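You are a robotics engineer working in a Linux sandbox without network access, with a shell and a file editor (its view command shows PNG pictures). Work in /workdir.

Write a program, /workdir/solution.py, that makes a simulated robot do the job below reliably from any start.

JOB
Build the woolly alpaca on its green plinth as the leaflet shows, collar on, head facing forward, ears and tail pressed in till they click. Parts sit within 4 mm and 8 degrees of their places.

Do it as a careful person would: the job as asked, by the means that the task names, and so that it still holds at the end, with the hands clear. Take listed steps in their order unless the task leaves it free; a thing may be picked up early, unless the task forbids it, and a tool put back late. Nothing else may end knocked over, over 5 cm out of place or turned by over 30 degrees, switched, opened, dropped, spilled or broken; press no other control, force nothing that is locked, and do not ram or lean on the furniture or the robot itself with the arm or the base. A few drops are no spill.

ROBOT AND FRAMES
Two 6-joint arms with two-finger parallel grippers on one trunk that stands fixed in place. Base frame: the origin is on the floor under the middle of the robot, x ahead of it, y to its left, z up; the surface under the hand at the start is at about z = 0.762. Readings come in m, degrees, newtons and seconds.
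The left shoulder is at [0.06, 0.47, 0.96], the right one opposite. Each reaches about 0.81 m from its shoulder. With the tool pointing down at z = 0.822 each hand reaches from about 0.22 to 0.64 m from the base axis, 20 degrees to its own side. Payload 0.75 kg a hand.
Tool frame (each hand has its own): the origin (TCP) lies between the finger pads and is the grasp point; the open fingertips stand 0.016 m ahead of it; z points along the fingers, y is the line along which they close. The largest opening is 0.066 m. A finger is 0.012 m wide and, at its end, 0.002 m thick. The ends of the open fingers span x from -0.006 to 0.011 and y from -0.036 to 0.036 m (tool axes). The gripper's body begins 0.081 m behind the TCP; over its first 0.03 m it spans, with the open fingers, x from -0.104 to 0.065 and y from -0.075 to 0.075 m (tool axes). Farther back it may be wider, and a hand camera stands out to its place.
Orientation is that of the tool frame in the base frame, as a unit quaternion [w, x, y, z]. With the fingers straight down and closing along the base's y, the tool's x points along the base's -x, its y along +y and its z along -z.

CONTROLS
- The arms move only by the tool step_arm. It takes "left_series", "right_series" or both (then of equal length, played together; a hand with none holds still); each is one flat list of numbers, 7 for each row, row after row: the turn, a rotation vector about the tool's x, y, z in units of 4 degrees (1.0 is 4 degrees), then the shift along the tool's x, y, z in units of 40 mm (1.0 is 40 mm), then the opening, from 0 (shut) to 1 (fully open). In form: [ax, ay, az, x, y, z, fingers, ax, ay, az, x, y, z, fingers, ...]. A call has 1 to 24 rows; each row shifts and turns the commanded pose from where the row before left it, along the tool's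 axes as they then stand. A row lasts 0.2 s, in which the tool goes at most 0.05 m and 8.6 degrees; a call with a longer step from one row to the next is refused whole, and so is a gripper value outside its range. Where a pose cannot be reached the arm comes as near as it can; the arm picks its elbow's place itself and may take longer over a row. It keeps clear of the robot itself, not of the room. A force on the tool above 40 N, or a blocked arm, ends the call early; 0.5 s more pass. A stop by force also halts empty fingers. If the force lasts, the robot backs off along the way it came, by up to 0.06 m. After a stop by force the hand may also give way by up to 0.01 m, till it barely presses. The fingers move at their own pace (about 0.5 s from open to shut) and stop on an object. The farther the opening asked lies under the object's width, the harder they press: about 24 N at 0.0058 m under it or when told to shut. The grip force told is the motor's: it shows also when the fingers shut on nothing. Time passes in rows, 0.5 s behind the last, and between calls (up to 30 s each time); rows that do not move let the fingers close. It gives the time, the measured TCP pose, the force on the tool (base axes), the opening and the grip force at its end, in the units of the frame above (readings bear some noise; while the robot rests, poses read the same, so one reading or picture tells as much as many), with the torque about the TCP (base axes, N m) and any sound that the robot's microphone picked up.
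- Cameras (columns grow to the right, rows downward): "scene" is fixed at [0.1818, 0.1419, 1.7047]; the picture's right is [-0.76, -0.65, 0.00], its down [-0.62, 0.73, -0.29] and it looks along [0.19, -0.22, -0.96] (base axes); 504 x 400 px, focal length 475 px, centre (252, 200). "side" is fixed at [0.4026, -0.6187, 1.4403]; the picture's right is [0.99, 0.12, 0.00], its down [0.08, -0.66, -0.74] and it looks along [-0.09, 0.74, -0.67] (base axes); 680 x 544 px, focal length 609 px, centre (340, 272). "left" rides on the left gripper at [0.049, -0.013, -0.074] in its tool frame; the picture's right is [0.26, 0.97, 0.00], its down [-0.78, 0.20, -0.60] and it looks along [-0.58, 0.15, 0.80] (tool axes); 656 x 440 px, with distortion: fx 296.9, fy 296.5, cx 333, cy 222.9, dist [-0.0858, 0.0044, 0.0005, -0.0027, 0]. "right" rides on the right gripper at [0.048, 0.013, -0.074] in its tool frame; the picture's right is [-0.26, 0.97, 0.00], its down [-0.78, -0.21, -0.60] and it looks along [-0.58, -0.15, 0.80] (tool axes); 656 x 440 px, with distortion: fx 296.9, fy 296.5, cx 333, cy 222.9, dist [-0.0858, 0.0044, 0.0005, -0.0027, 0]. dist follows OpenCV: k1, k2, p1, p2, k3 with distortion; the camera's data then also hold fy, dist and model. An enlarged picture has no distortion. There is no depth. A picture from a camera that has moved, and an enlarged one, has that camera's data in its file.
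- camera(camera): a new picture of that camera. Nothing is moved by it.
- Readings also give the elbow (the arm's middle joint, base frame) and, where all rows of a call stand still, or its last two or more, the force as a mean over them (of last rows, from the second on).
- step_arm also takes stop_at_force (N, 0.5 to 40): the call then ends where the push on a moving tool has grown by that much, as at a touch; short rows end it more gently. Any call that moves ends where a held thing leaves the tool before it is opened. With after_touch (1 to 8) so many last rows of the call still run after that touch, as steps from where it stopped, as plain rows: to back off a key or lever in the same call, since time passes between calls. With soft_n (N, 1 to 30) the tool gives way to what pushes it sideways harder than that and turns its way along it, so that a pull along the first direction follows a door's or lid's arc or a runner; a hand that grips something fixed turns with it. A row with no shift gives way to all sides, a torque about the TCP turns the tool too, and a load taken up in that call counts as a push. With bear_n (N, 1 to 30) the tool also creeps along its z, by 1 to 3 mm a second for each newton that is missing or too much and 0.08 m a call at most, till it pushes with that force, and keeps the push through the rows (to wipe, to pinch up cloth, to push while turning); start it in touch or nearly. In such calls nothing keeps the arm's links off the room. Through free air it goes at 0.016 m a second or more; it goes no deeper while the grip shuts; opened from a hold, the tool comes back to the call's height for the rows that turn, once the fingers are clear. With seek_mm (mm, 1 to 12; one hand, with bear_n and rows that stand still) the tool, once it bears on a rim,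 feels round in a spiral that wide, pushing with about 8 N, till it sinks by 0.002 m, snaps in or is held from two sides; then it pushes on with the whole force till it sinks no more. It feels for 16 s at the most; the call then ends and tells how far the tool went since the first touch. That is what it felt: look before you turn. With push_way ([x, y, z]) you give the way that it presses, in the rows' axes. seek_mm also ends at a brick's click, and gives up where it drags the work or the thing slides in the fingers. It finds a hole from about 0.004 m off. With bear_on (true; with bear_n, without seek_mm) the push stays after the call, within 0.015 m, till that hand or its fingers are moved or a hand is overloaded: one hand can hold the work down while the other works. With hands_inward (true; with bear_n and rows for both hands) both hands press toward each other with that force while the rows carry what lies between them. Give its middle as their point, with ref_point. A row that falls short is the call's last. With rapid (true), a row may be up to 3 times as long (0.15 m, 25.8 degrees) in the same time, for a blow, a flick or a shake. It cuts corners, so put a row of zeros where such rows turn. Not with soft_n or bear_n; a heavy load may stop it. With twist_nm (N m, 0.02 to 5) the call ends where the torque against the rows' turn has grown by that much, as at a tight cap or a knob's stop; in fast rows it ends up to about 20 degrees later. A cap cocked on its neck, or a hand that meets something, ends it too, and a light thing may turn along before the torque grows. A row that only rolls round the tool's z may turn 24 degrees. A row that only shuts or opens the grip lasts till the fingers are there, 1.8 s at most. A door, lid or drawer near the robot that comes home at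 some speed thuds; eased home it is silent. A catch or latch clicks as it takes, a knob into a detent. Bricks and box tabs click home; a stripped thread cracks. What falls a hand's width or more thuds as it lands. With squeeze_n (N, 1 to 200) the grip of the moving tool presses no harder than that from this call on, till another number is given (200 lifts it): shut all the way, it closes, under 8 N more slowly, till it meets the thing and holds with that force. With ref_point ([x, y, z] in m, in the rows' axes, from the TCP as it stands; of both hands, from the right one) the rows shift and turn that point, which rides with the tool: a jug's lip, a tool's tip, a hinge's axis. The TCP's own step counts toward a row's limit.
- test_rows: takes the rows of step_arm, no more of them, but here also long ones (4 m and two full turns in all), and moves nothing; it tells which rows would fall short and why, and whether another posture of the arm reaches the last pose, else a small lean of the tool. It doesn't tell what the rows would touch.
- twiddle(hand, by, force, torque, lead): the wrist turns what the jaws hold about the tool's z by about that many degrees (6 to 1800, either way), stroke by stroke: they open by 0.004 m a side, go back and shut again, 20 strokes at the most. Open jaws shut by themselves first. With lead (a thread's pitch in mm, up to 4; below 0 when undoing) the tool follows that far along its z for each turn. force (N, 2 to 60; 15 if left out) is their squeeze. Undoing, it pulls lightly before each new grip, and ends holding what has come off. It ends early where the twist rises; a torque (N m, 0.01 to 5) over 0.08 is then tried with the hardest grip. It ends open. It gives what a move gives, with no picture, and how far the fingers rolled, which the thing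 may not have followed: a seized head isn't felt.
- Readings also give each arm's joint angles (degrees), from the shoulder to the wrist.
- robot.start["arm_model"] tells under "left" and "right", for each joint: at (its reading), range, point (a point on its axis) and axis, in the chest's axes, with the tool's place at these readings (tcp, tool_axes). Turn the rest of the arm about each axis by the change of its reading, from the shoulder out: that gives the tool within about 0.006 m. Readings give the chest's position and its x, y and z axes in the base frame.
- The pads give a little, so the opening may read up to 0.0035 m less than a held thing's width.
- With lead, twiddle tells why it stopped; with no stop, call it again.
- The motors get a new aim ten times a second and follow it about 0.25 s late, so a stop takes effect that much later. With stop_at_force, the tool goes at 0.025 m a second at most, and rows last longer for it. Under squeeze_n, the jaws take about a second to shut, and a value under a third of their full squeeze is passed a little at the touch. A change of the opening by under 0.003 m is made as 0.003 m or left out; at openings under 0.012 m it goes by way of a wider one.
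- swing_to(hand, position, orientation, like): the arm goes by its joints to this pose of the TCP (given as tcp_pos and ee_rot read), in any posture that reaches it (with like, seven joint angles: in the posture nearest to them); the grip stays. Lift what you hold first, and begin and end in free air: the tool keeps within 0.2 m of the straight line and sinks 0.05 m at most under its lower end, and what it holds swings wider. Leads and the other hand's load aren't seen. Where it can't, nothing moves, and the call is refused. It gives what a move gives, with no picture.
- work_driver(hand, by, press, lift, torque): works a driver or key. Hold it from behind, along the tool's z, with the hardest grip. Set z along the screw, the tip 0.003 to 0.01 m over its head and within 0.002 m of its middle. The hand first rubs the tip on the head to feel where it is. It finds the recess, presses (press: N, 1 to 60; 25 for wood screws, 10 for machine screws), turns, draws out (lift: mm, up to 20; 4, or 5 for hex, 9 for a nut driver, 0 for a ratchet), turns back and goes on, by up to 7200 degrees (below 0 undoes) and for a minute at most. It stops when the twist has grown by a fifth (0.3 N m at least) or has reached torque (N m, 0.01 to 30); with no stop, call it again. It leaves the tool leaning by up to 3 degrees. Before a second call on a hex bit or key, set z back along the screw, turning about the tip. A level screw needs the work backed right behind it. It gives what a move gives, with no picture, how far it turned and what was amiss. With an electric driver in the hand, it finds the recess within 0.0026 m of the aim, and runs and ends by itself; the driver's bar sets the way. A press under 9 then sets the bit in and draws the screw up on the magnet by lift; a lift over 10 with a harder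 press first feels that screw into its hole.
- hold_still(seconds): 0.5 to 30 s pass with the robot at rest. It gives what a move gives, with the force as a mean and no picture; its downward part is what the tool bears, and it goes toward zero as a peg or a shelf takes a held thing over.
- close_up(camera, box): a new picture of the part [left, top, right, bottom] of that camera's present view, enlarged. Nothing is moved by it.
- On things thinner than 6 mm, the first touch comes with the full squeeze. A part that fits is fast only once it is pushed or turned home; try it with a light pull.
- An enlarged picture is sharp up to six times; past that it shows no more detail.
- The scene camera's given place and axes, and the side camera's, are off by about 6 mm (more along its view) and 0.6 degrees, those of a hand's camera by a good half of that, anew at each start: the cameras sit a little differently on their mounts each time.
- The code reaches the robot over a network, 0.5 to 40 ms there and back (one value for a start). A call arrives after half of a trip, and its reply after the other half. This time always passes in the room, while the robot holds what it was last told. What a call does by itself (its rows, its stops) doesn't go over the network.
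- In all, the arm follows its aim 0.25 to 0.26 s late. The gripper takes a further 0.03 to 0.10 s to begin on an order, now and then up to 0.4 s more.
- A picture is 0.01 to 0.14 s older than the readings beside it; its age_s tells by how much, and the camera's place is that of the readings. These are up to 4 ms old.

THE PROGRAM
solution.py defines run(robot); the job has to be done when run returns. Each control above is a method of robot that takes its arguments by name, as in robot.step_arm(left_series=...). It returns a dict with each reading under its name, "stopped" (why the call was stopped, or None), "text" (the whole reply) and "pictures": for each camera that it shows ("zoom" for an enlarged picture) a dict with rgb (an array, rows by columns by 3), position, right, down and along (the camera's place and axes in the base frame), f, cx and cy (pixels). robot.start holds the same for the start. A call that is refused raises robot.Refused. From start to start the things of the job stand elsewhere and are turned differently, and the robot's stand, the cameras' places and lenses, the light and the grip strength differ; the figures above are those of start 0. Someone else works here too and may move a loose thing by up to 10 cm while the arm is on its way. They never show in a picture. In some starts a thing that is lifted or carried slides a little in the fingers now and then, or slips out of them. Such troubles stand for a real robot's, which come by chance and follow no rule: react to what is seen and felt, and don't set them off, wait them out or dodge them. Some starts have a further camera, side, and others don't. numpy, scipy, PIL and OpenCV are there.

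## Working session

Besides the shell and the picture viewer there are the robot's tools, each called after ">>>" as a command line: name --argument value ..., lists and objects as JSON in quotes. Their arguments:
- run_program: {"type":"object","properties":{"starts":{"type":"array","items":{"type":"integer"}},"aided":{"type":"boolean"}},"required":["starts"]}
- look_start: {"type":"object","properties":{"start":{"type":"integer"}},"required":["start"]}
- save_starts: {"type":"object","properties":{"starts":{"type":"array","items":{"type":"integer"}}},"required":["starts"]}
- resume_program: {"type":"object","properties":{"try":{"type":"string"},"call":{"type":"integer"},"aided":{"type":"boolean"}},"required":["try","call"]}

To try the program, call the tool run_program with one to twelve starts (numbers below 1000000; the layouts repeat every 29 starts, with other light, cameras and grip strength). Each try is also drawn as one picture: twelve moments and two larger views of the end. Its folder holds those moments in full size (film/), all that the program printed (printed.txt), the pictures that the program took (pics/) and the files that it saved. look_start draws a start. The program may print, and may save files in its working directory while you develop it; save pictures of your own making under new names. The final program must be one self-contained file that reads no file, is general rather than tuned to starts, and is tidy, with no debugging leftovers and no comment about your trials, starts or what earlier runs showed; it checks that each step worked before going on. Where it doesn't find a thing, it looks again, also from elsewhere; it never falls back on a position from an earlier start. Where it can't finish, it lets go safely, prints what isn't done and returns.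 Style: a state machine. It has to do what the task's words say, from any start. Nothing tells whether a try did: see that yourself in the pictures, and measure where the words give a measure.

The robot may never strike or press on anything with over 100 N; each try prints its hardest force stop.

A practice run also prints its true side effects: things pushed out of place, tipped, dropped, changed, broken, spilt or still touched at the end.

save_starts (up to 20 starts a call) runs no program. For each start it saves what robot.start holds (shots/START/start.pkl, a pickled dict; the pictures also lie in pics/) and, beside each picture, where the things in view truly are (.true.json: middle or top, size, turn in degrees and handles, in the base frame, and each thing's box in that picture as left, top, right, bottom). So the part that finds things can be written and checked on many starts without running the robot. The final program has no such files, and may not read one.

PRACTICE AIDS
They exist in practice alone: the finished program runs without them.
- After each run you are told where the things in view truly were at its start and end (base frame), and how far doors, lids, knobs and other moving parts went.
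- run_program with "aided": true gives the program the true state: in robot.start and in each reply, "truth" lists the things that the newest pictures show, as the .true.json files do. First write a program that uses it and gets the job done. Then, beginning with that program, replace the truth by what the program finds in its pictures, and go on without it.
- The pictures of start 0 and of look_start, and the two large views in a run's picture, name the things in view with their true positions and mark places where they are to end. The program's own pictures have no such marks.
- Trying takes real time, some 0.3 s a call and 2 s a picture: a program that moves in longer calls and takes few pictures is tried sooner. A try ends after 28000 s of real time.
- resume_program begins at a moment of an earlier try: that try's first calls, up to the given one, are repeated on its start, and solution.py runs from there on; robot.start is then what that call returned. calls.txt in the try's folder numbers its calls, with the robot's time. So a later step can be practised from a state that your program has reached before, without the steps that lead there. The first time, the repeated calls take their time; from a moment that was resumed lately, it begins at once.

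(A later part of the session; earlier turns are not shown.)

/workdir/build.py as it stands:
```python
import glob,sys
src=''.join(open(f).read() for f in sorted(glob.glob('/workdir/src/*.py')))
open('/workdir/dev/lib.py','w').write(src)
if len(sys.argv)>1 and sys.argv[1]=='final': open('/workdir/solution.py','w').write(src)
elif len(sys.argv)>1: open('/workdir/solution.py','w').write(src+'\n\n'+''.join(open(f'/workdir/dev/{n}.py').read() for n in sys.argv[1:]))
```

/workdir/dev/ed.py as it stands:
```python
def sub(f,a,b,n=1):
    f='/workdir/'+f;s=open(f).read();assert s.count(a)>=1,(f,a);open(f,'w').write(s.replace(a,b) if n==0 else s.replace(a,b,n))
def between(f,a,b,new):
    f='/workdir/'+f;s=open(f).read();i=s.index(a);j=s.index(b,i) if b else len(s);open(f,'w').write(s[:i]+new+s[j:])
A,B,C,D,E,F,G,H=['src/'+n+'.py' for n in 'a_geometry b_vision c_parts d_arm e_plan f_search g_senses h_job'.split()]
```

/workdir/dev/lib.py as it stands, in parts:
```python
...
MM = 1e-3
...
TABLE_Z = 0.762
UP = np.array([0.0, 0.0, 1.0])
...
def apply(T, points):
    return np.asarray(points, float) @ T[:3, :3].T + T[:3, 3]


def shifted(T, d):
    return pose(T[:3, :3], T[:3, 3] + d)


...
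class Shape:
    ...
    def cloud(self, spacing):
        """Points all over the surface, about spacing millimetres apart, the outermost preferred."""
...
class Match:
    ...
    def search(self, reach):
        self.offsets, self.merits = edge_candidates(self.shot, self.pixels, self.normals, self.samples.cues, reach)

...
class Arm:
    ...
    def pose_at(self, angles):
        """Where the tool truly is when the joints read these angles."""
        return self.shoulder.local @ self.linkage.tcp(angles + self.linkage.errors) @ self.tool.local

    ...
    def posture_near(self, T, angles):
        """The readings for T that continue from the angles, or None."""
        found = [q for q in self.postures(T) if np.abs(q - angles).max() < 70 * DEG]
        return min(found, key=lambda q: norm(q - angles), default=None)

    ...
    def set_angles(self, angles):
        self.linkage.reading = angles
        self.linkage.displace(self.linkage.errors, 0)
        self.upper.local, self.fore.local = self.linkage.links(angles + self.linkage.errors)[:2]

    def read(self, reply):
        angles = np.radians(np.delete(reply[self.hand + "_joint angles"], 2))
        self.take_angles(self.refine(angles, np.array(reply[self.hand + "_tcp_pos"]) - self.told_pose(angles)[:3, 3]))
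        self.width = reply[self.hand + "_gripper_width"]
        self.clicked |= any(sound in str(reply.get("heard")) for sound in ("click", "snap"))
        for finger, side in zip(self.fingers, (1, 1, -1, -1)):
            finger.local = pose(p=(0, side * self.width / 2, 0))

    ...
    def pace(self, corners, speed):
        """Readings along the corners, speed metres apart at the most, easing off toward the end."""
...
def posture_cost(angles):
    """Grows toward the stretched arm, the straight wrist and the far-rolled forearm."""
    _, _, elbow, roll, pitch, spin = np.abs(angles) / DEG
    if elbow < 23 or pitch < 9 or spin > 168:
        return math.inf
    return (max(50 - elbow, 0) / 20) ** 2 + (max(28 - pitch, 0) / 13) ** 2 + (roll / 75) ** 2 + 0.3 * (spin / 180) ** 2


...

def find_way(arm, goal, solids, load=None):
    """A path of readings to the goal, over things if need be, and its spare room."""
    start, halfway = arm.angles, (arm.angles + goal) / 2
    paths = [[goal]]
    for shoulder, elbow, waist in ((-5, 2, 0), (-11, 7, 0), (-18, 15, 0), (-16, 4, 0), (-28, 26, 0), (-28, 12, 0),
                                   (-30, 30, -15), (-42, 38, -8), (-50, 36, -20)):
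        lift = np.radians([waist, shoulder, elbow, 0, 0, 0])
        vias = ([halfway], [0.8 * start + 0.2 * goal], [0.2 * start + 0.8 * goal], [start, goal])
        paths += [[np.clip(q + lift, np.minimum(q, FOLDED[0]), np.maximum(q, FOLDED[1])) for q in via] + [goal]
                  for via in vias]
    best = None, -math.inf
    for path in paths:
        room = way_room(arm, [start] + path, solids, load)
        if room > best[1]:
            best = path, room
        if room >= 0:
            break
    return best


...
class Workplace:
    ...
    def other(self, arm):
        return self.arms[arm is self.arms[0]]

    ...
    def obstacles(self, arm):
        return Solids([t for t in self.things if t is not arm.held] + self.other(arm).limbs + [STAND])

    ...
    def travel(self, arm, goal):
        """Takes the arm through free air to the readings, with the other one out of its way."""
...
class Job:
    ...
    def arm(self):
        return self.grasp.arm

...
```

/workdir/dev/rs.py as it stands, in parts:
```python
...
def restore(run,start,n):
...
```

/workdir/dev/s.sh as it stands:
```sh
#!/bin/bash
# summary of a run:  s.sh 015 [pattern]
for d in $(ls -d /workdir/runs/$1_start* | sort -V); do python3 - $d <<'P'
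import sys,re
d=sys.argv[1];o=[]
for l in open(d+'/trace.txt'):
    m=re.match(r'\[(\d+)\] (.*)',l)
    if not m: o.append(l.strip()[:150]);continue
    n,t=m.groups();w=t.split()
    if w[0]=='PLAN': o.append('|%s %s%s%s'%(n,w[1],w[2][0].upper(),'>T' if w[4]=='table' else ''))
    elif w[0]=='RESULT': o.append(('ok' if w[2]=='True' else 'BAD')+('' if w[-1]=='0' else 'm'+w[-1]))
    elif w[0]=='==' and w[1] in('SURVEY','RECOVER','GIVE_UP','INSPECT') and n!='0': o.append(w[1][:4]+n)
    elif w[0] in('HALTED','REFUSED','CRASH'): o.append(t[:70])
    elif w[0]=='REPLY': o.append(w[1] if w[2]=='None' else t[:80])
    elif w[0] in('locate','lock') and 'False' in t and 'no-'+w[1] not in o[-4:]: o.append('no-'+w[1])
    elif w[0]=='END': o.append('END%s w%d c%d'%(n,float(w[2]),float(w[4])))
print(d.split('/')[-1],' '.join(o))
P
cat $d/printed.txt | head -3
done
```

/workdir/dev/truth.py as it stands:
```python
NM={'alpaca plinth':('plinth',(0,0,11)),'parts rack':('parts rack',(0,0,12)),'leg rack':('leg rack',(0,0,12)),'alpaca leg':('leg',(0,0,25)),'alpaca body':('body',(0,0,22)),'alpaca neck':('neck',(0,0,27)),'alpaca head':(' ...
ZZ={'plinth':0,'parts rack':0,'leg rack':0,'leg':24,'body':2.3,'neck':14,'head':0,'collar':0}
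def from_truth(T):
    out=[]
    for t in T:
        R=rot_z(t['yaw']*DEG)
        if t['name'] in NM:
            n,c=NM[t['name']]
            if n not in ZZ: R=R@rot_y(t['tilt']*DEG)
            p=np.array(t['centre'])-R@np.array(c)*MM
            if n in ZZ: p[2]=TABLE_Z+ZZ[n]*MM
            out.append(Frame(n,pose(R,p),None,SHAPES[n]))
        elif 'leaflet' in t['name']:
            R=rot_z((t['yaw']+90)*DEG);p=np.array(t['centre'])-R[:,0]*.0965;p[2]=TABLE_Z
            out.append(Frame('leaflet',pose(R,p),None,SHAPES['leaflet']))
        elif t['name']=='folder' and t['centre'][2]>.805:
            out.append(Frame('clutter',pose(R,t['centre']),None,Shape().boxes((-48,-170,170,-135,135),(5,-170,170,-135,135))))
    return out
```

```bash
cd /workdir && python3 - <<'E'
exec(open('dev/ed.py').read())
sub(E,'''def find_way(arm, goal, solids, load=None):
    """A path of readings to the goal, over things if need be, and its spare room."""
    start, halfway = arm.angles, (arm.angles + goal) / 2
    paths = [[goal]]
''','''def low_ways(arm, goal):
    """Paths to a higher goal that keep their height at first, the longest first, and then rise just over it."""
    low, high = (arm.pose_at(q)[2, 3] for q in (arm.angles, goal))
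    for share in (0.65, 0.55, 0.45, 0.35, 0.25, 0.15, 0.05) if high > low + 0.02 else ():
        vias = []
        for gone, height in ((share / 2, low), (share, low), (share + 0.12, high + 0.012)):
            angles = arm.angles + gone * (goal - arm.angles)
            T = arm.pose_at(angles)
            vias.append(arm.posture_near(shifted(T, (height - T[2, 3]) * UP), angles))
        if all(via is not None and posture_cost(via) < 8 for via in vias):
            yield vias + [goal]


def find_way(arm, goal, solids, load=None):
    """A path of readings to the goal, over things if need be, and its spare room. The heavy body is kept low."""
    start, halfway = arm.angles, (arm.angles + goal) / 2
    paths = [*(low_ways(arm, goal) if arm.held is not None and arm.held.name == "body" else ()), [goal]]
''')
E
python3 build.py; cat > dev/l1.py <<'E'
import re
exec(open('/workdir/dev/rs.py').read())
for d in sorted(glob.glob('/workdir/runs/02[2-7]_start*')):
    r,s=map(int,re.findall(r'(\d+)_start(\d+)',d)[0]);T=open(d+'/trace.txt').read()
    m=re.search(r'\[(\d+)\] study \[\d+\] [^\n]*\*body=[^\n]*\n\[\d+\] == CARRY\n((?:\[\d+\] travel[^\n]*\n)+)\[\d+\] == ALIGN',T)
    if not m: continue
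    job,w,sh,t=restore(r,s,int(m[1]));arm=[a for a in w.arms if a.held][0]
    for l in m[2].strip().split('\n'):
        h=l.split()[2];q=np.radians([float(x) for x in re.search(r'\] travel \w+ \[([^\]]*)\]',l)[1].split()])
        if h!=arm.hand: w.other(arm).set_angles(q)
    load=apply(arm.held.local,arm.held.shape.cloud(8));out=[]
    for nm in ('body','x'):
        arm.held.name=nm;path,room=find_way(arm,q,w.obstacles(arm),load)
        P=arm.pace([arm.angles]+path,.044);z=np.array([apply(arm.pose_at(a),load)[:,2].min()-TABLE_Z for a in P])/MM;out.append('%d vias room %.0f z %s'%(len(path),room/MM,z.round().astype(int)))
    print(r,s,out[0]);print('      ',out[1])
E
python3 dev/l1.py 2>&1 | cut -c1-170 | head -44
```

```text
22 100 4 vias room 0 z [ 38  38  75 109 105 101  99  97]
       2 vias room 1 z [ 38  52  79 106 103  99  97]
22 102 4 vias room 3 z [ 43  43  43  42  42  42  45  82 111 110 108 106 103 101 100]
       2 vias room 3 z [ 43  47  57  67  78  89 100 104 104 104 104 102 100 100]
22 103 2 vias room 3 z [ 41  49  64  79  93 107 120 133 146 158 152 145 136 125 113 105 101]
       2 vias room 3 z [ 41  49  64  79  93 107 120 133 146 158 152 145 136 125 113 105 101]
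22 104 3 vias room 2 z [ 38  59  81  90  99 108 117 126 135 141 117 104]
       3 vias room 2 z [ 38  59  81  90  99 108 117 126 135 141 117 104]
22 105 2 vias room 2 z [ 44  46  50  55  60  64  69  75  81  87  94 100 108 112 111 110 108 107 106 105 105 103 102 101  99  98  98]
       2 vias room 2 z [ 44  46  50  55  60  64  69  75  81  87  94 100 108 112 111 110 108 107 106 105 105 103 102 101  99  98  98]
22 106 3 vias room 3 z [ 40  60  94  99 103 106 110 114 118 122 127 132 137 143 148 154 159 163 130 105  91]
       3 vias room 3 z [ 40  60  94  99 103 106 110 114 118 122 127 132 137 143 148 154 159 163 130 105  91]
22 107 2 vias room 2 z [ 43  44  46  49  51  53  55  58  61  64  67  71  75  80  85  90  95 101 107 113 120 127 135 142 139 131 123 115 107 101  98]
       2 vias room 2 z [ 43  44  46  49  51  53  55  58  61  64  67  71  75  80  85  90  95 101 107 113 120 127 135 142 139 131 123 115 107 101  98]
26 101 2 vias room 3 z [ 43  47  54  62  68  75  82  90  98 107 116 126 133 131 129 128 126 124 122 119 117 115 112 109 106 102  98  96  94]
       2 vias room 3 z [ 43  47  54  62  68  75  82  90  98 107 116 126 133 131 129 128 126 124 122 119 117 115 112 109 106 102  98  96  94]
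26 102 4 vias room 1 z [ 44  44  44  44  44  44  45  82 110 108 106 104 101  99  99]
       2 vias room 1 z [ 44  48  58  68  79  89 101 104 104 104 103 101  99  99]
26 107 2 vias room 0 z [ 41  43  47  51  55  58  62  66  71  76  81  87  93  99 105 109 108 107 106 105 105 104 104 103 103 102 101 100  99  98  97]
       2 vias room 0 z [ 41  43  47  51  55  58  62  66  71  76  81  87  93  99 105 109 108 107 106 105 105 104 104 103 103 102 101 100  99  98  97]
26 108 3 vias room 3 z [ 43  63  95  95  94  92  91  91  91  91  92  94  96  98 101 104 108 112 117 122 128 135 142 149 155 162 167 171 138 114 102]
       3 vias room 3 z [ 43  63  95  95  94  92  91  91  91  91  92  94  96  98 101 104 108 112 117 122 128 135 142 149 155 162 167 171 138 114 102]
26 109 3 vias room 3 z [ 44  63  71  75  79  83  87  92  97 102 108 114 120 126 132 135 111  99]
       3 vias room 3 z [ 44  63  71  75  79  83  87  92  97 102 108 114 120 126 132 135 111  99]
26 110 4 vias room 1 z [ 44  44  44  43  46  80 106 103  99  97  95]
       2 vias room 0 z [ 44  50  64  80  99 102 101  99  97  95]
26 111 4 vias room 3 z [ 43  43  48  84 108 110 110 108 105 100  97  95]
       2 vias room 3 z [ 43  50  65  81  97 112 113 110 106 101  97  95]
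27 112 4 vias room 2 z [ 42  42  68 105 105 103  99  95  93]
       3 vias room 0 z [ 42  62  77  89 100 111 121 130 106  93]
27 113 3 vias room 3 z [ 42  61  98 103 108 113 118 122 128 133 139 146 152 158 164 131 107  95]
       3 vias room 3 z [ 42  61  98 103 108 113 118 122 128 133 139 146 152 158 164 131 107  95]
27 114 3 vias room 0 z [ 43  59  88 103 100  97  95  92  90  88  87  85  84  84  83  83  84  84  85  87  88  89  91  92  92  85  56  36  26]
       3 vias room 0 z [ 43  59  88 103 100  97  95  92  90  88  87  85  84  84  83  83  84  84  85  87  88  89  91  92  92  85  56  36  26]
27 115 4 vias room 2 z [ 41  41  66 103 107 108 108 107 107 106 105 104 102 101  99  97  95  95]
       2 vias room 3 z [ 41  46  56  66  77  88  99 110 122 122 120 117 114 110 105 100  96  95]
27 116 4 vias room 1 z [ 38  48  85 108 105 102  99  98  97]
       2 vias room 2 z [ 38  50  73  96 104 100  98  97]
27 117 2 vias room 2 z [ 44  52  68  84 100 115 131 137 139 139 137 133 128 121 113 107 104]
       2 vias room 2 z [ 44  52  68  84 100 115 131 137 139 139 137 133 128 121 113 107 104]
27 118 2 vias room 2 z [ 40  53  82 111 140 153 153 150 144 135 123 109 100  95]
       2 vias room 2 z [ 40  53  82 111 140 153 153 150 144 135 123 109 100  95]
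```

```bash
cd /workdir && cp old/src_027/e_plan.py src/e_plan.py && python3 build.py tools && diff -r src old/src_027 && echo same; grep -c " ok " mc.txt; grep -v " ok \|INSPECT\|missing" mc.txt
```

```text
same
204
```

>>> run_program --starts '[119,120,121,122,123,124,125,126]'

```text
start 119: the program ran to its end; ended at 606 s after 559 calls; force stops 0; side effects: none; picture: runs/028_start119/film.png
truly, at the start (base frame, m): alpaca plinth middle [0.438, 0.026, 0.773], turned 178.0 degrees; alpaca leg middle [0.478, 0.213, 0.811], turned -119.0 degrees; alpaca leg middle [0.525, 0.187, 0.811], turned -119.0 degrees; alpaca leg middle [0.454, 0.171, 0.811], turned -119.0 degrees; alpaca leg middle [0.502, 0.145, 0.811], turned -119.0 degrees; alpaca body middle [0.274, 0.139, 0.786], turned 60.0 degrees; alpaca neck middle [0.313, -0.061, 0.803], turned -171.0 degrees; beaded collar middle [0.26, -0.072, 0.767], turned -157.0 degrees; alpaca head middle [0.514, -0.159, 0.778], turned 66.0 degrees; alpaca ear middle [0.42, -0.102, 0.768], turned -148.0 degrees; alpaca ear middle [0.371, -0.094, 0.768], turned -2.0 degrees; pompom tail middle [0.239, 0.025, 0.771], turned -126.0 degrees; parts rack middle [0.415, -0.2, 0.774], turned -90.0 degrees; leg rack middle [0.49, 0.179, 0.774], turned -119.0 degrees; folder middle [0.345, 0.479, 0.81], turned -88.0 degrees; folder middle [0.345, 0.483, 0.8], turned -93.0 degrees
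truly, at the end (base frame, m): alpaca plinth middle [0.438, 0.025, 0.773], turned 179.0 degrees; alpaca leg middle [0.399, 0.039, 0.809], turned -166.0 degrees; alpaca leg middle [0.478, 0.011, 0.809], turned -121.0 degrees; alpaca leg middle [0.398, 0.013, 0.809], turned -152.0 degrees; alpaca leg middle [0.479, 0.037, 0.809], turned -137.0 degrees; alpaca body middle [0.438, 0.025, 0.86], turned 178.0 degrees; alpaca neck middle [0.398, 0.026, 0.91], turned 178.0 degrees; beaded collar middle [0.398, 0.027, 0.887], turned -100.0 degrees; alpaca head middle [0.386, 0.027, 0.954], turned 178.0 degrees; alpaca ear middle [0.401, 0.017, 0.98], turned -126.0 degrees; alpaca ear middle [0.401, 0.036, 0.98], turned -133.0 degrees; pompom tail middle [0.484, 0.024, 0.89], turned 137.0 degrees; folder middle [0.345, 0.479, 0.81], turned -88.0 degrees; folder middle [0.345, 0.483, 0.8], turned -93.0 degrees; folder middle [0.345, 0.501, 0.79], turned -85.0 degrees; folder middle [0.345, 0.491, 0.778], turned -92.0 degrees

start 120: the program ran to its end; ended at 652 s after 627 calls; force stops 0; side effects: none; picture: runs/028_start120/film.png
truly, at the start (base frame, m): alpaca plinth middle [0.422, 0.017, 0.773], turned 76.0 degrees; alpaca leg middle [0.363, 0.185, 0.811], turned -89.0 degrees; alpaca leg middle [0.417, 0.186, 0.811], turned -89.0 degrees; alpaca leg middle [0.364, 0.137, 0.811], turned -89.0 degrees; alpaca leg middle [0.418, 0.138, 0.811], turned -89.0 degrees; alpaca body middle [0.275, 0.139, 0.786], turned 105.0 degrees; alpaca neck middle [0.381, -0.103, 0.803], turned -170.0 degrees; beaded collar middle [0.532, -0.059, 0.767], turned -83.0 degrees; alpaca head middle [0.299, 0.005, 0.778], turned -88.0 degrees; alpaca ear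 middle [0.496, 0.14, 0.768], turned -161.0 degrees; alpaca ear middle [0.27, -0.214, 0.768], turned 90.0 degrees; pompom tail middle [0.291, -0.101, 0.771], turned -149.0 degrees; parts rack middle [0.415, -0.2, 0.774], turned -90.0 degrees; leg rack middle [0.391, 0.161, 0.774], turned -89.0 degrees; woolly alpaca leaflet middle [0.686, -0.013, 0.895], turned -92.0 degrees; folder middle [0.345, 0.479, 0.81], turned -88.0 degrees
truly, at the end (base frame, m): alpaca plinth middle [0.421, 0.015, 0.773], turned 76.0 degrees; alpaca leg middle [0.418, 0.057, 0.809], turned -87.0 degrees; alpaca leg middle [0.399, -0.02, 0.809], turned 34.0 degrees; alpaca leg middle [0.424, -0.027, 0.809], turned -104.0 degrees; alpaca leg middle [0.444, 0.051, 0.809], turned -104.0 degrees; alpaca body middle [0.421, 0.015, 0.86], turned 76.0 degrees; alpaca neck middle [0.431, 0.054, 0.91], turned 75.0 degrees; beaded collar middle [0.431, 0.054, 0.887], turned -84.0 degrees; alpaca head middle [0.434, 0.066, 0.954], turned 75.0 degrees; alpaca ear middle [0.439, 0.049, 0.98], turned 111.0 degrees; alpaca ear middle [0.421, 0.054, 0.98], turned -10.0 degrees; pompom tail middle [0.41, -0.029, 0.89], turned -123.0 degrees; folder middle [0.345, 0.479, 0.81], turned -88.0 degrees; folder middle [0.345, 0.483, 0.8], turned -93.0 degrees; folder middle [0.345, 0.501, 0.79], turned -85.0 degrees; folder middle [0.345, 0.491, 0.778], turned -92.0 degrees

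start 121: the program ran to its end; ended at 672 s after 599 calls; force stops 0; side effects: none; picture: runs/028_start121/film.png
truly, at the start (base frame, m): alpaca plinth middle [0.474, -0.029, 0.773], turned 43.0 degrees; alpaca leg middle [0.374, 0.197, 0.811], turned -92.0 degrees; alpaca leg middle [0.428, 0.195, 0.811], turned -92.0 degrees; alpaca leg middle [0.372, 0.149, 0.811], turned -92.0 degrees; alpaca leg middle [0.426, 0.147, 0.811], turned -92.0 degrees; alpaca body middle [0.26, -0.07, 0.786], turned 93.0 degrees; alpaca neck middle [0.289, 0.024, 0.803], turned -89.0 degrees; beaded collar middle [0.356, -0.03, 0.767], turned -91.0 degrees; alpaca head middle [0.327, -0.106, 0.778], turned 103.0 degrees; alpaca ear middle [0.489, 0.15, 0.768], turned 66.0 degrees; alpaca ear middle [0.537, -0.159, 0.768], turned -174.0 degrees; pompom tail middle [0.359, -0.209, 0.771], turned -122.0 degrees; parts rack middle [0.43, -0.213, 0.774], turned -93.0 degrees; leg rack middle [0.4, 0.172, 0.774], turned -92.0 degrees; folder middle [0.345, 0.479, 0.81], turned -88.0 degrees; folder middle [0.345, 0.483, 0.8], turned -93.0 degrees
truly, at the end (base frame, m): alpaca plinth middle [0.474, -0.03, 0.773], turned 43.0 degrees; alpaca leg middle [0.435, -0.048, 0.809], turned 44.0 degrees; alpaca leg middle [0.453, -0.067, 0.809], turned 48.0 degrees; alpaca leg middle [0.512, -0.012, 0.809], turned -125.0 degrees; alpaca leg middle [0.494, 0.007, 0.809], turned 28.0 degrees; alpaca body middle [0.473, -0.03, 0.86], turned -137.0 degrees; alpaca neck middle [0.444, -0.057, 0.91], turned 43.0 degrees; beaded collar middle [0.444, -0.057, 0.887], turned -92.0 degrees; alpaca head middle [0.435, -0.065, 0.954], turned -137.0 degrees; alpaca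 ear middle [0.44, -0.048, 0.98], turned 129.0 degrees; alpaca ear middle [0.453, -0.062, 0.98], turned -129.0 degrees; pompom tail middle [0.507, 0.002, 0.89], turned 177.0 degrees; folder middle [0.345, 0.479, 0.81], turned -88.0 degrees; folder middle [0.345, 0.483, 0.8], turned -93.0 degrees; folder middle [0.345, 0.501, 0.79], turned -85.0 degrees; folder middle [0.345, 0.491, 0.778], turned -92.0 degrees

start 122: the program ran to its end; ended at 751 s after 659 calls; force stops 0; side effects: none; picture: runs/028_start122/film.png
truly, at the start (base frame, m): alpaca plinth middle [0.479, -0.081, 0.773], turned 0.0 degrees; alpaca leg middle [0.405, 0.153, 0.811], turned -76.0 degrees; alpaca leg middle [0.457, 0.166, 0.811], turned -76.0 degrees; alpaca leg middle [0.417, 0.106, 0.811], turned -76.0 degrees; alpaca leg middle [0.469, 0.12, 0.811], turned -76.0 degrees; alpaca body middle [0.292, 0.071, 0.786], turned -84.0 degrees; alpaca neck middle [0.339, -0.158, 0.803], turned -156.0 degrees; beaded collar middle [0.566, -0.174, 0.767], turned 51.0 degrees; alpaca head middle [0.276, -0.233, 0.778], turned 79.0 degrees; alpaca ear middle [0.4, -0.207, 0.768], turned 12.0 degrees; alpaca ear middle [0.465, -0.252, 0.768], turned 59.0 degrees; pompom tail middle [0.527, 0.009, 0.771], turned -24.0 degrees; leg rack middle [0.437, 0.136, 0.774], turned -76.0 degrees; parts rack middle [0.398, -0.265, 0.774], turned -92.0 degrees; folder middle [0.345, 0.429, 0.81], turned -88.0 degrees; folder middle [0.345, 0.433, 0.8], turned -93.0 degrees
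truly, at the end (base frame, m): alpaca plinth middle [0.478, -0.082, 0.773], turned 1.0 degrees; alpaca leg middle [0.438, -0.095, 0.809], turned 46.0 degrees; alpaca leg middle [0.518, -0.068, 0.809], turned 16.0 degrees; alpaca leg middle [0.518, -0.094, 0.809], turned -87.0 degrees; alpaca leg middle [0.438, -0.069, 0.809], turned -1.0 degrees; alpaca body middle [0.478, -0.081, 0.86], turned -179.0 degrees; alpaca neck middle [0.438, -0.082, 0.91], turned -179.0 degrees; beaded collar middle [0.438, -0.082, 0.887], turned 50.0 degrees; alpaca head middle [0.426, -0.082, 0.954], turned -179.0 degrees; alpaca ear middle [0.441, -0.072, 0.98], turned 116.0 degrees; alpaca ear middle [0.442, -0.091, 0.98], turned -148.0 degrees; pompom tail middle [0.524, -0.081, 0.89], turned 121.0 degrees; folder middle [0.345, 0.429, 0.81], turned -88.0 degrees; folder middle [0.345, 0.433, 0.8], turned -93.0 degrees; folder middle [0.345, 0.451, 0.79], turned -85.0 degrees; folder middle [0.345, 0.441, 0.778], turned -92.0 degrees

start 123: the program ran to its end; ended at 721 s after 662 calls; force stops 0; side effects: none; picture: runs/028_start123/film.png
truly, at the start (base frame, m): alpaca plinth middle [0.433, 0.013, 0.773], turned -91.0 degrees; alpaca leg middle [0.442, 0.235, 0.811], turned -120.0 degrees; alpaca leg middle [0.489, 0.208, 0.811], turned -120.0 degrees; alpaca leg middle [0.418, 0.193, 0.811], turned -120.0 degrees; alpaca leg middle [0.465, 0.166, 0.811], turned -120.0 degrees; alpaca body middle [0.281, 0.087, 0.786], turned -114.0 degrees; alpaca neck middle [0.508, -0.036, 0.803], turned -100.0 degrees; beaded collar middle [0.5, -0.115, 0.767], turned -9.0 degrees; alpaca head middle [0.345, -0.064, 0.778], turned 172.0 degrees; alpaca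 ear middle [0.327, -0.146, 0.768], turned 45.0 degrees; alpaca ear middle [0.328, -0.239, 0.768], turned -143.0 degrees; pompom tail middle [0.345, -0.195, 0.776], turned -168.0 degrees; leg rack middle [0.453, 0.2, 0.774], turned -120.0 degrees; parts rack middle [0.415, -0.2, 0.774], turned -90.0 degrees; folder middle [0.345, 0.479, 0.81], turned -88.0 degrees; folder middle [0.345, 0.483, 0.8], turned -93.0 degrees
truly, at the end (base frame, m): alpaca plinth middle [0.433, 0.014, 0.773], turned -91.0 degrees; alpaca leg middle [0.446, 0.053, 0.809], turned -134.0 degrees; alpaca leg middle [0.445, -0.027, 0.809], turned -29.0 degrees; alpaca leg middle [0.42, 0.054, 0.809], turned 14.0 degrees; alpaca leg middle [0.419, -0.026, 0.809], turned -13.0 degrees; alpaca body middle [0.432, 0.014, 0.86], turned 89.0 degrees; alpaca neck middle [0.433, 0.054, 0.91], turned 179.0 degrees; beaded collar middle [0.433, 0.054, 0.887], turned 7.0 degrees; alpaca head middle [0.433, 0.066, 0.954], turned 88.0 degrees; alpaca ear middle [0.423, 0.051, 0.98], turned 135.0 degrees; alpaca ear middle [0.442, 0.05, 0.98], turned -144.0 degrees; pompom tail middle [0.432, -0.032, 0.89], turned -134.0 degrees; folder middle [0.345, 0.479, 0.81], turned -88.0 degrees; folder middle [0.345, 0.483, 0.8], turned -93.0 degrees; folder middle [0.345, 0.501, 0.79], turned -85.0 degrees; folder middle [0.345, 0.491, 0.778], turned -92.0 degrees

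start 124: the program ran to its end; ended at 736 s after 655 calls; force stops 0; side effects: none; picture: runs/028_start124/film.png
truly, at the start (base frame, m): alpaca plinth middle [0.491, -0.076, 0.773], turned -87.0 degrees; alpaca leg middle [0.372, 0.163, 0.811], turned -96.0 degrees; alpaca leg middle [0.425, 0.158, 0.811], turned -96.0 degrees; alpaca leg middle [0.367, 0.115, 0.811], turned -96.0 degrees; alpaca leg middle [0.421, 0.11, 0.811], turned -96.0 degrees; alpaca body middle [0.358, -0.026, 0.786], turned -102.0 degrees; alpaca neck middle [0.413, -0.13, 0.803], turned -16.0 degrees; beaded collar middle [0.619, -0.221, 0.767], turned -90.0 degrees; alpaca head middle [0.596, -0.028, 0.778], turned -36.0 degrees; alpaca ear middle [0.547, -0.206, 0.768], turned -41.0 degrees; alpaca ear middle [0.307, -0.257, 0.768], turned -152.0 degrees; pompom tail middle [0.343, -0.274, 0.771], turned -92.0 degrees; parts rack middle [0.465, -0.25, 0.774], turned -90.0 degrees; leg rack middle [0.396, 0.136, 0.774], turned -96.0 degrees
truly, at the end (base frame, m): alpaca plinth middle [0.49, -0.076, 0.773], turned -88.0 degrees; alpaca leg middle [0.502, -0.036, 0.809], turned 10.0 degrees; alpaca leg middle [0.476, -0.037, 0.809], turned 31.0 degrees; alpaca leg middle [0.505, -0.116, 0.809], turned -131.0 degrees; alpaca leg middle [0.479, -0.117, 0.809], turned -133.0 degrees; alpaca body middle [0.49, -0.076, 0.86], turned -88.0 degrees; alpaca neck middle [0.492, -0.116, 0.91], turned 1.0 degrees; beaded collar middle [0.492, -0.116, 0.887], turned -60.0 degrees; alpaca head middle [0.492, -0.128, 0.954], turned -89.0 degrees; alpaca ear middle [0.501, -0.113, 0.98], turned -145.0 degrees; alpaca ear middle [0.482, -0.113, 0.98], turned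 -148.0 degrees; pompom tail middle [0.489, -0.03, 0.89], turned -136.0 degrees; folder middle [0.395, 0.429, 0.81], turned -88.0 degrees; paste tub lid middle [0.41, 0.702, 0.908], turned -90.0 degrees; folder middle [0.395, 0.433, 0.8], turned -93.0 degrees; folder middle [0.395, 0.451, 0.79], turned -85.0 degrees

start 125: the program ran to its end; ended at 707 s after 603 calls; force stops 0; side effects: none; picture: runs/028_start125/film.png
truly, at the start (base frame, m): alpaca plinth middle [0.401, -0.04, 0.773], turned 73.0 degrees; alpaca leg middle [0.438, 0.165, 0.811], turned -88.0 degrees; alpaca leg middle [0.492, 0.167, 0.811], turned -88.0 degrees; alpaca leg middle [0.441, 0.117, 0.811], turned -88.0 degrees; alpaca leg middle [0.494, 0.119, 0.811], turned -88.0 degrees; alpaca body middle [0.316, 0.148, 0.786], turned 136.0 degrees; alpaca neck middle [0.505, -0.1, 0.803], turned -166.0 degrees; beaded collar middle [0.257, -0.048, 0.767], turned -136.0 degrees; alpaca head middle [0.252, -0.186, 0.778], turned -113.0 degrees; alpaca ear middle [0.516, 0.058, 0.768], turned -46.0 degrees; alpaca ear middle [0.27, -0.042, 0.779], turned 98.0 degrees; pompom tail middle [0.497, -0.192, 0.771], turned -108.0 degrees; leg rack middle [0.466, 0.142, 0.774], turned -88.0 degrees; parts rack middle [0.466, -0.262, 0.774], turned -78.0 degrees; folder middle [0.345, 0.429, 0.81], turned -88.0 degrees; folder middle [0.345, 0.433, 0.8], turned -93.0 degrees
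truly, at the end (base frame, m): alpaca plinth middle [0.4, -0.039, 0.773], turned 73.0 degrees; alpaca leg middle [0.376, -0.073, 0.809], turned 146.0 degrees; alpaca leg middle [0.424, -0.004, 0.809], turned -107.0 degrees; alpaca leg middle [0.401, -0.081, 0.809], turned 148.0 degrees; alpaca leg middle [0.399, 0.004, 0.809], turned -92.0 degrees; alpaca body middle [0.4, -0.038, 0.86], turned 73.0 degrees; alpaca neck middle [0.412, 0.0, 0.91], turned 163.0 degrees; beaded collar middle [0.411, 0.0, 0.887], turned 168.0 degrees; alpaca head middle [0.415, 0.012, 0.954], turned 73.0 degrees; alpaca ear middle [0.42, -0.005, 0.98], turned 159.0 degrees; alpaca ear middle [0.402, 0.0, 0.98], turned -170.0 degrees; pompom tail middle [0.387, -0.082, 0.89], turned -119.0 degrees; paste tub lid middle [0.36, 0.702, 0.908], turned -90.0 degrees; folder middle [0.345, 0.429, 0.81], turned -88.0 degrees; folder middle [0.345, 0.433, 0.8], turned -93.0 degrees; folder middle [0.345, 0.451, 0.79], turned -85.0 degrees

start 126: the program ran to its end; ended at 634 s after 572 calls; force stops 0; side effects: none; picture: runs/028_start126/film.png
truly, at the start (base frame, m): alpaca plinth middle [0.421, 0.011, 0.773], turned 25.0 degrees; alpaca leg middle [0.389, 0.219, 0.811], turned -125.0 degrees; alpaca leg middle [0.434, 0.188, 0.811], turned -125.0 degrees; alpaca leg middle [0.362, 0.179, 0.811], turned -125.0 degrees; alpaca leg middle [0.406, 0.148, 0.811], turned -125.0 degrees; alpaca body middle [0.545, 0.2, 0.786], turned 93.0 degrees; alpaca neck middle [0.535, -0.03, 0.803], turned 1.0 degrees; beaded collar middle [0.27, -0.022, 0.767], turned 153.0 degrees; alpaca head middle [0.266, 0.157, 0.778], turned 118.0 degrees; alpaca ear middle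 [0.294, -0.179, 0.768], turned -158.0 degrees; alpaca ear middle [0.333, -0.235, 0.768], turned -91.0 degrees; pompom tail middle [0.531, -0.167, 0.771], turned -156.0 degrees; parts rack middle [0.415, -0.2, 0.774], turned -90.0 degrees; leg rack middle [0.398, 0.183, 0.774], turned -125.0 degrees; woolly alpaca leaflet middle [0.733, -0.064, 0.895], turned -96.0 degrees
truly, at the end (base frame, m): alpaca plinth middle [0.421, 0.01, 0.773], turned 25.0 degrees; alpaca leg middle [0.39, -0.018, 0.809], turned -139.0 degrees; alpaca leg middle [0.379, 0.005, 0.809], turned -141.0 degrees; alpaca leg middle [0.451, 0.039, 0.809], turned -125.0 degrees; alpaca leg middle [0.462, 0.015, 0.809], turned -109.0 degrees; alpaca body middle [0.421, 0.01, 0.86], turned -155.0 degrees; alpaca neck middle [0.384, -0.007, 0.91], turned 25.0 degrees; beaded collar middle [0.384, -0.007, 0.887], turned 121.0 degrees; alpaca head middle [0.374, -0.012, 0.954], turned -155.0 degrees; alpaca ear middle [0.383, 0.003, 0.98], turned -40.0 degrees; alpaca ear middle [0.391, -0.014, 0.98], turned -142.0 degrees; pompom tail middle [0.462, 0.03, 0.89], turned -111.0 degrees; folder middle [0.345, 0.479, 0.81], turned -88.0 degrees; folder middle [0.345, 0.483, 0.8], turned -93.0 degrees; folder middle [0.345, 0.501, 0.79], turned -85.0 degrees; folder middle [0.345, 0.491, 0.778], turned -92.0 degrees
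```

```bash
cd /workdir; ls; bash dev/s.sh 028; wc -l src/*.py; python3 build.py final; python3 dev/unused.py; wc -l solution.py
```

```text
build.py
dev
lay0.png
lay1.png
mc.txt
mont.py
old
pics
plotlay.py
runs
shots
solution.py
src
start0
tab.py
tab2.py
028_start119 |41 legL ok |80 legL ok |126 legL ok |165 legL ok |209 bodyL ok |247 tailL snap ok |290 neckL ok |330 collarL ok |376 headR>T |409 headR ok |448 earR snap ok |497 earR snap ok INSP553 END559 w1051 c120
028_start120 |41 legR ok |83 legL ok |132 legR ok |175 legL ok |222 bodyL ok |260 tailR snap ok |304 neckR ok |350 collarR ok |396 headL okm4 |501 earR |505 earR SURV508 |522 earL snap ok |570 earR snap ok INSP621 END627 w1197 c130
028_start121 |42 legL ok |89 legR ok |135 legL ok |180 legL ok |227 bodyR ok |266 tailR>T |308 tailL snap ok |352 neckL ok |405 collarR ok |450 headR ok |492 earR snap ok |545 earL snap ok INSP593 END599 w1204 c134
028_start122 |42 legR ok |84 legL ok |129 legL ok |178 legL ok |225 bodyR REPLY None stopped in row 6 (right hand): the held thing left the tool; the comm HALTED stopped in row 6 (right hand): the held thing left the tool; th RECO243 SURV248 |264 bodyR ok |299 tailL snap ok |356 neckL ok |399 collarR ok |451 headR okm1 |506 earR snap ok |558 earR>T |564 earR>T |593 earL snap ok INSP653 END659 w1311 c179
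028_start123 |41 legL ok |83 legL ok |127 legL ok |174 legL ok |228 bodyL ok |262 tailR |265 tailR snap ok |313 neckR ok |353 collarR ok |405 headL ok |446 earR snap ok |496 earR REPLY thud stopped in row 12 (right hand): the held thing left the tool; the com HALTED stopped in row 12 (right hand): the held thing left the tool; t RECO511 SURV517 SURV533 SURV592 |607 earL snap ok INSP656 END662 w1225 c183
028_start124 no-False |44 headL>T |75 legR ok |130 legR ok |183 legL ok |229 legL ok |283 bodyR ok |329 tailR snap ok |384 neckR ok |431 collarR ok |482 headR ok |518 earR snap ok |575 earR SURV578 no-ear |597 earR snap ok INSP649 END655 w1227 c150
028_start125 |47 earL>T |80 legL ok |121 legL ok |169 legL ok |205 legL ok |250 bodyL ok |290 tailR snap ok |332 neckR ok |375 earR>T |414 collarR ok |457 headR ok |490 earL snap ok |545 earR snap ok INSP596 END603 w1211 c175
028_start126 |38 legR ok |82 legL ok |128 legL ok |169 legL ok |214 bodyL ok |246 tailR snap ok |299 neckR ok |344 collarR ok |389 headL>T |415 headR ok |452 earR snap okm1 |517 earR snap ok INSP566 END572 w1154 c134
   334 src/a_geometry.py
   342 src/b_vision.py
   180 src/c_parts.py
   351 src/d_arm.py
   430 src/e_plan.py
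   176 src/f_search.py
   454 src/g_senses.py
   570 src/h_job.py
  2837 total
const _ 1217
comments:
29 # Rigid transforms
170 # Shapes: edges to look for and convex pieces that hide them (built in millimetres)
338 # Fitting shapes to pictures
680 # The kit. Each part's origin lies on the face that it sits on, z up, x toward the alpaca's nose.
689 # The leaflet's steps: the part, what it goes onto, and where.
815 # How each thing can rest on the table, the usual way first: rolled about x and pitched about y by these degrees,
816 # and alike again after a turn of so many.
825 # How each part is handled (millimetres and degrees).
826 #   grip, width: where the fingers take it, and how wide it is there; spins: from how many sides they can;
827 #   depth: how far the fingertips reach past the grip; tilt: the best angle of the fingers to its axis;
828 #   turns: in how many ways it fits its seat; travel: how far it slides into its seat;
829 #   mouth: how far above its seat it has to be lined up; entry: the point that leads;
830 #   wriggle: how far it may be turned to and fro where it sticks.
842 # Further ways to pinch a part, good enough to move it: the middle, the width and the line of closing.
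843 # A round part that lies is taken with its x pointing up.
860 # The arms
1211 # Planning: grasps, ways through the air, and places to watch from
1641 # Searching pictures for things
1817 # The workplace: what stands where, how to look at it, and how to get about in it
1895 # Pictures
1922 # Keeping track of known things
1980 # Finding lost things
2107 # Getting about
2271 # The job
2342 # What is to be done
2424 # Looking at the work, and handling it
2523 # The states
2837 solution.py
```

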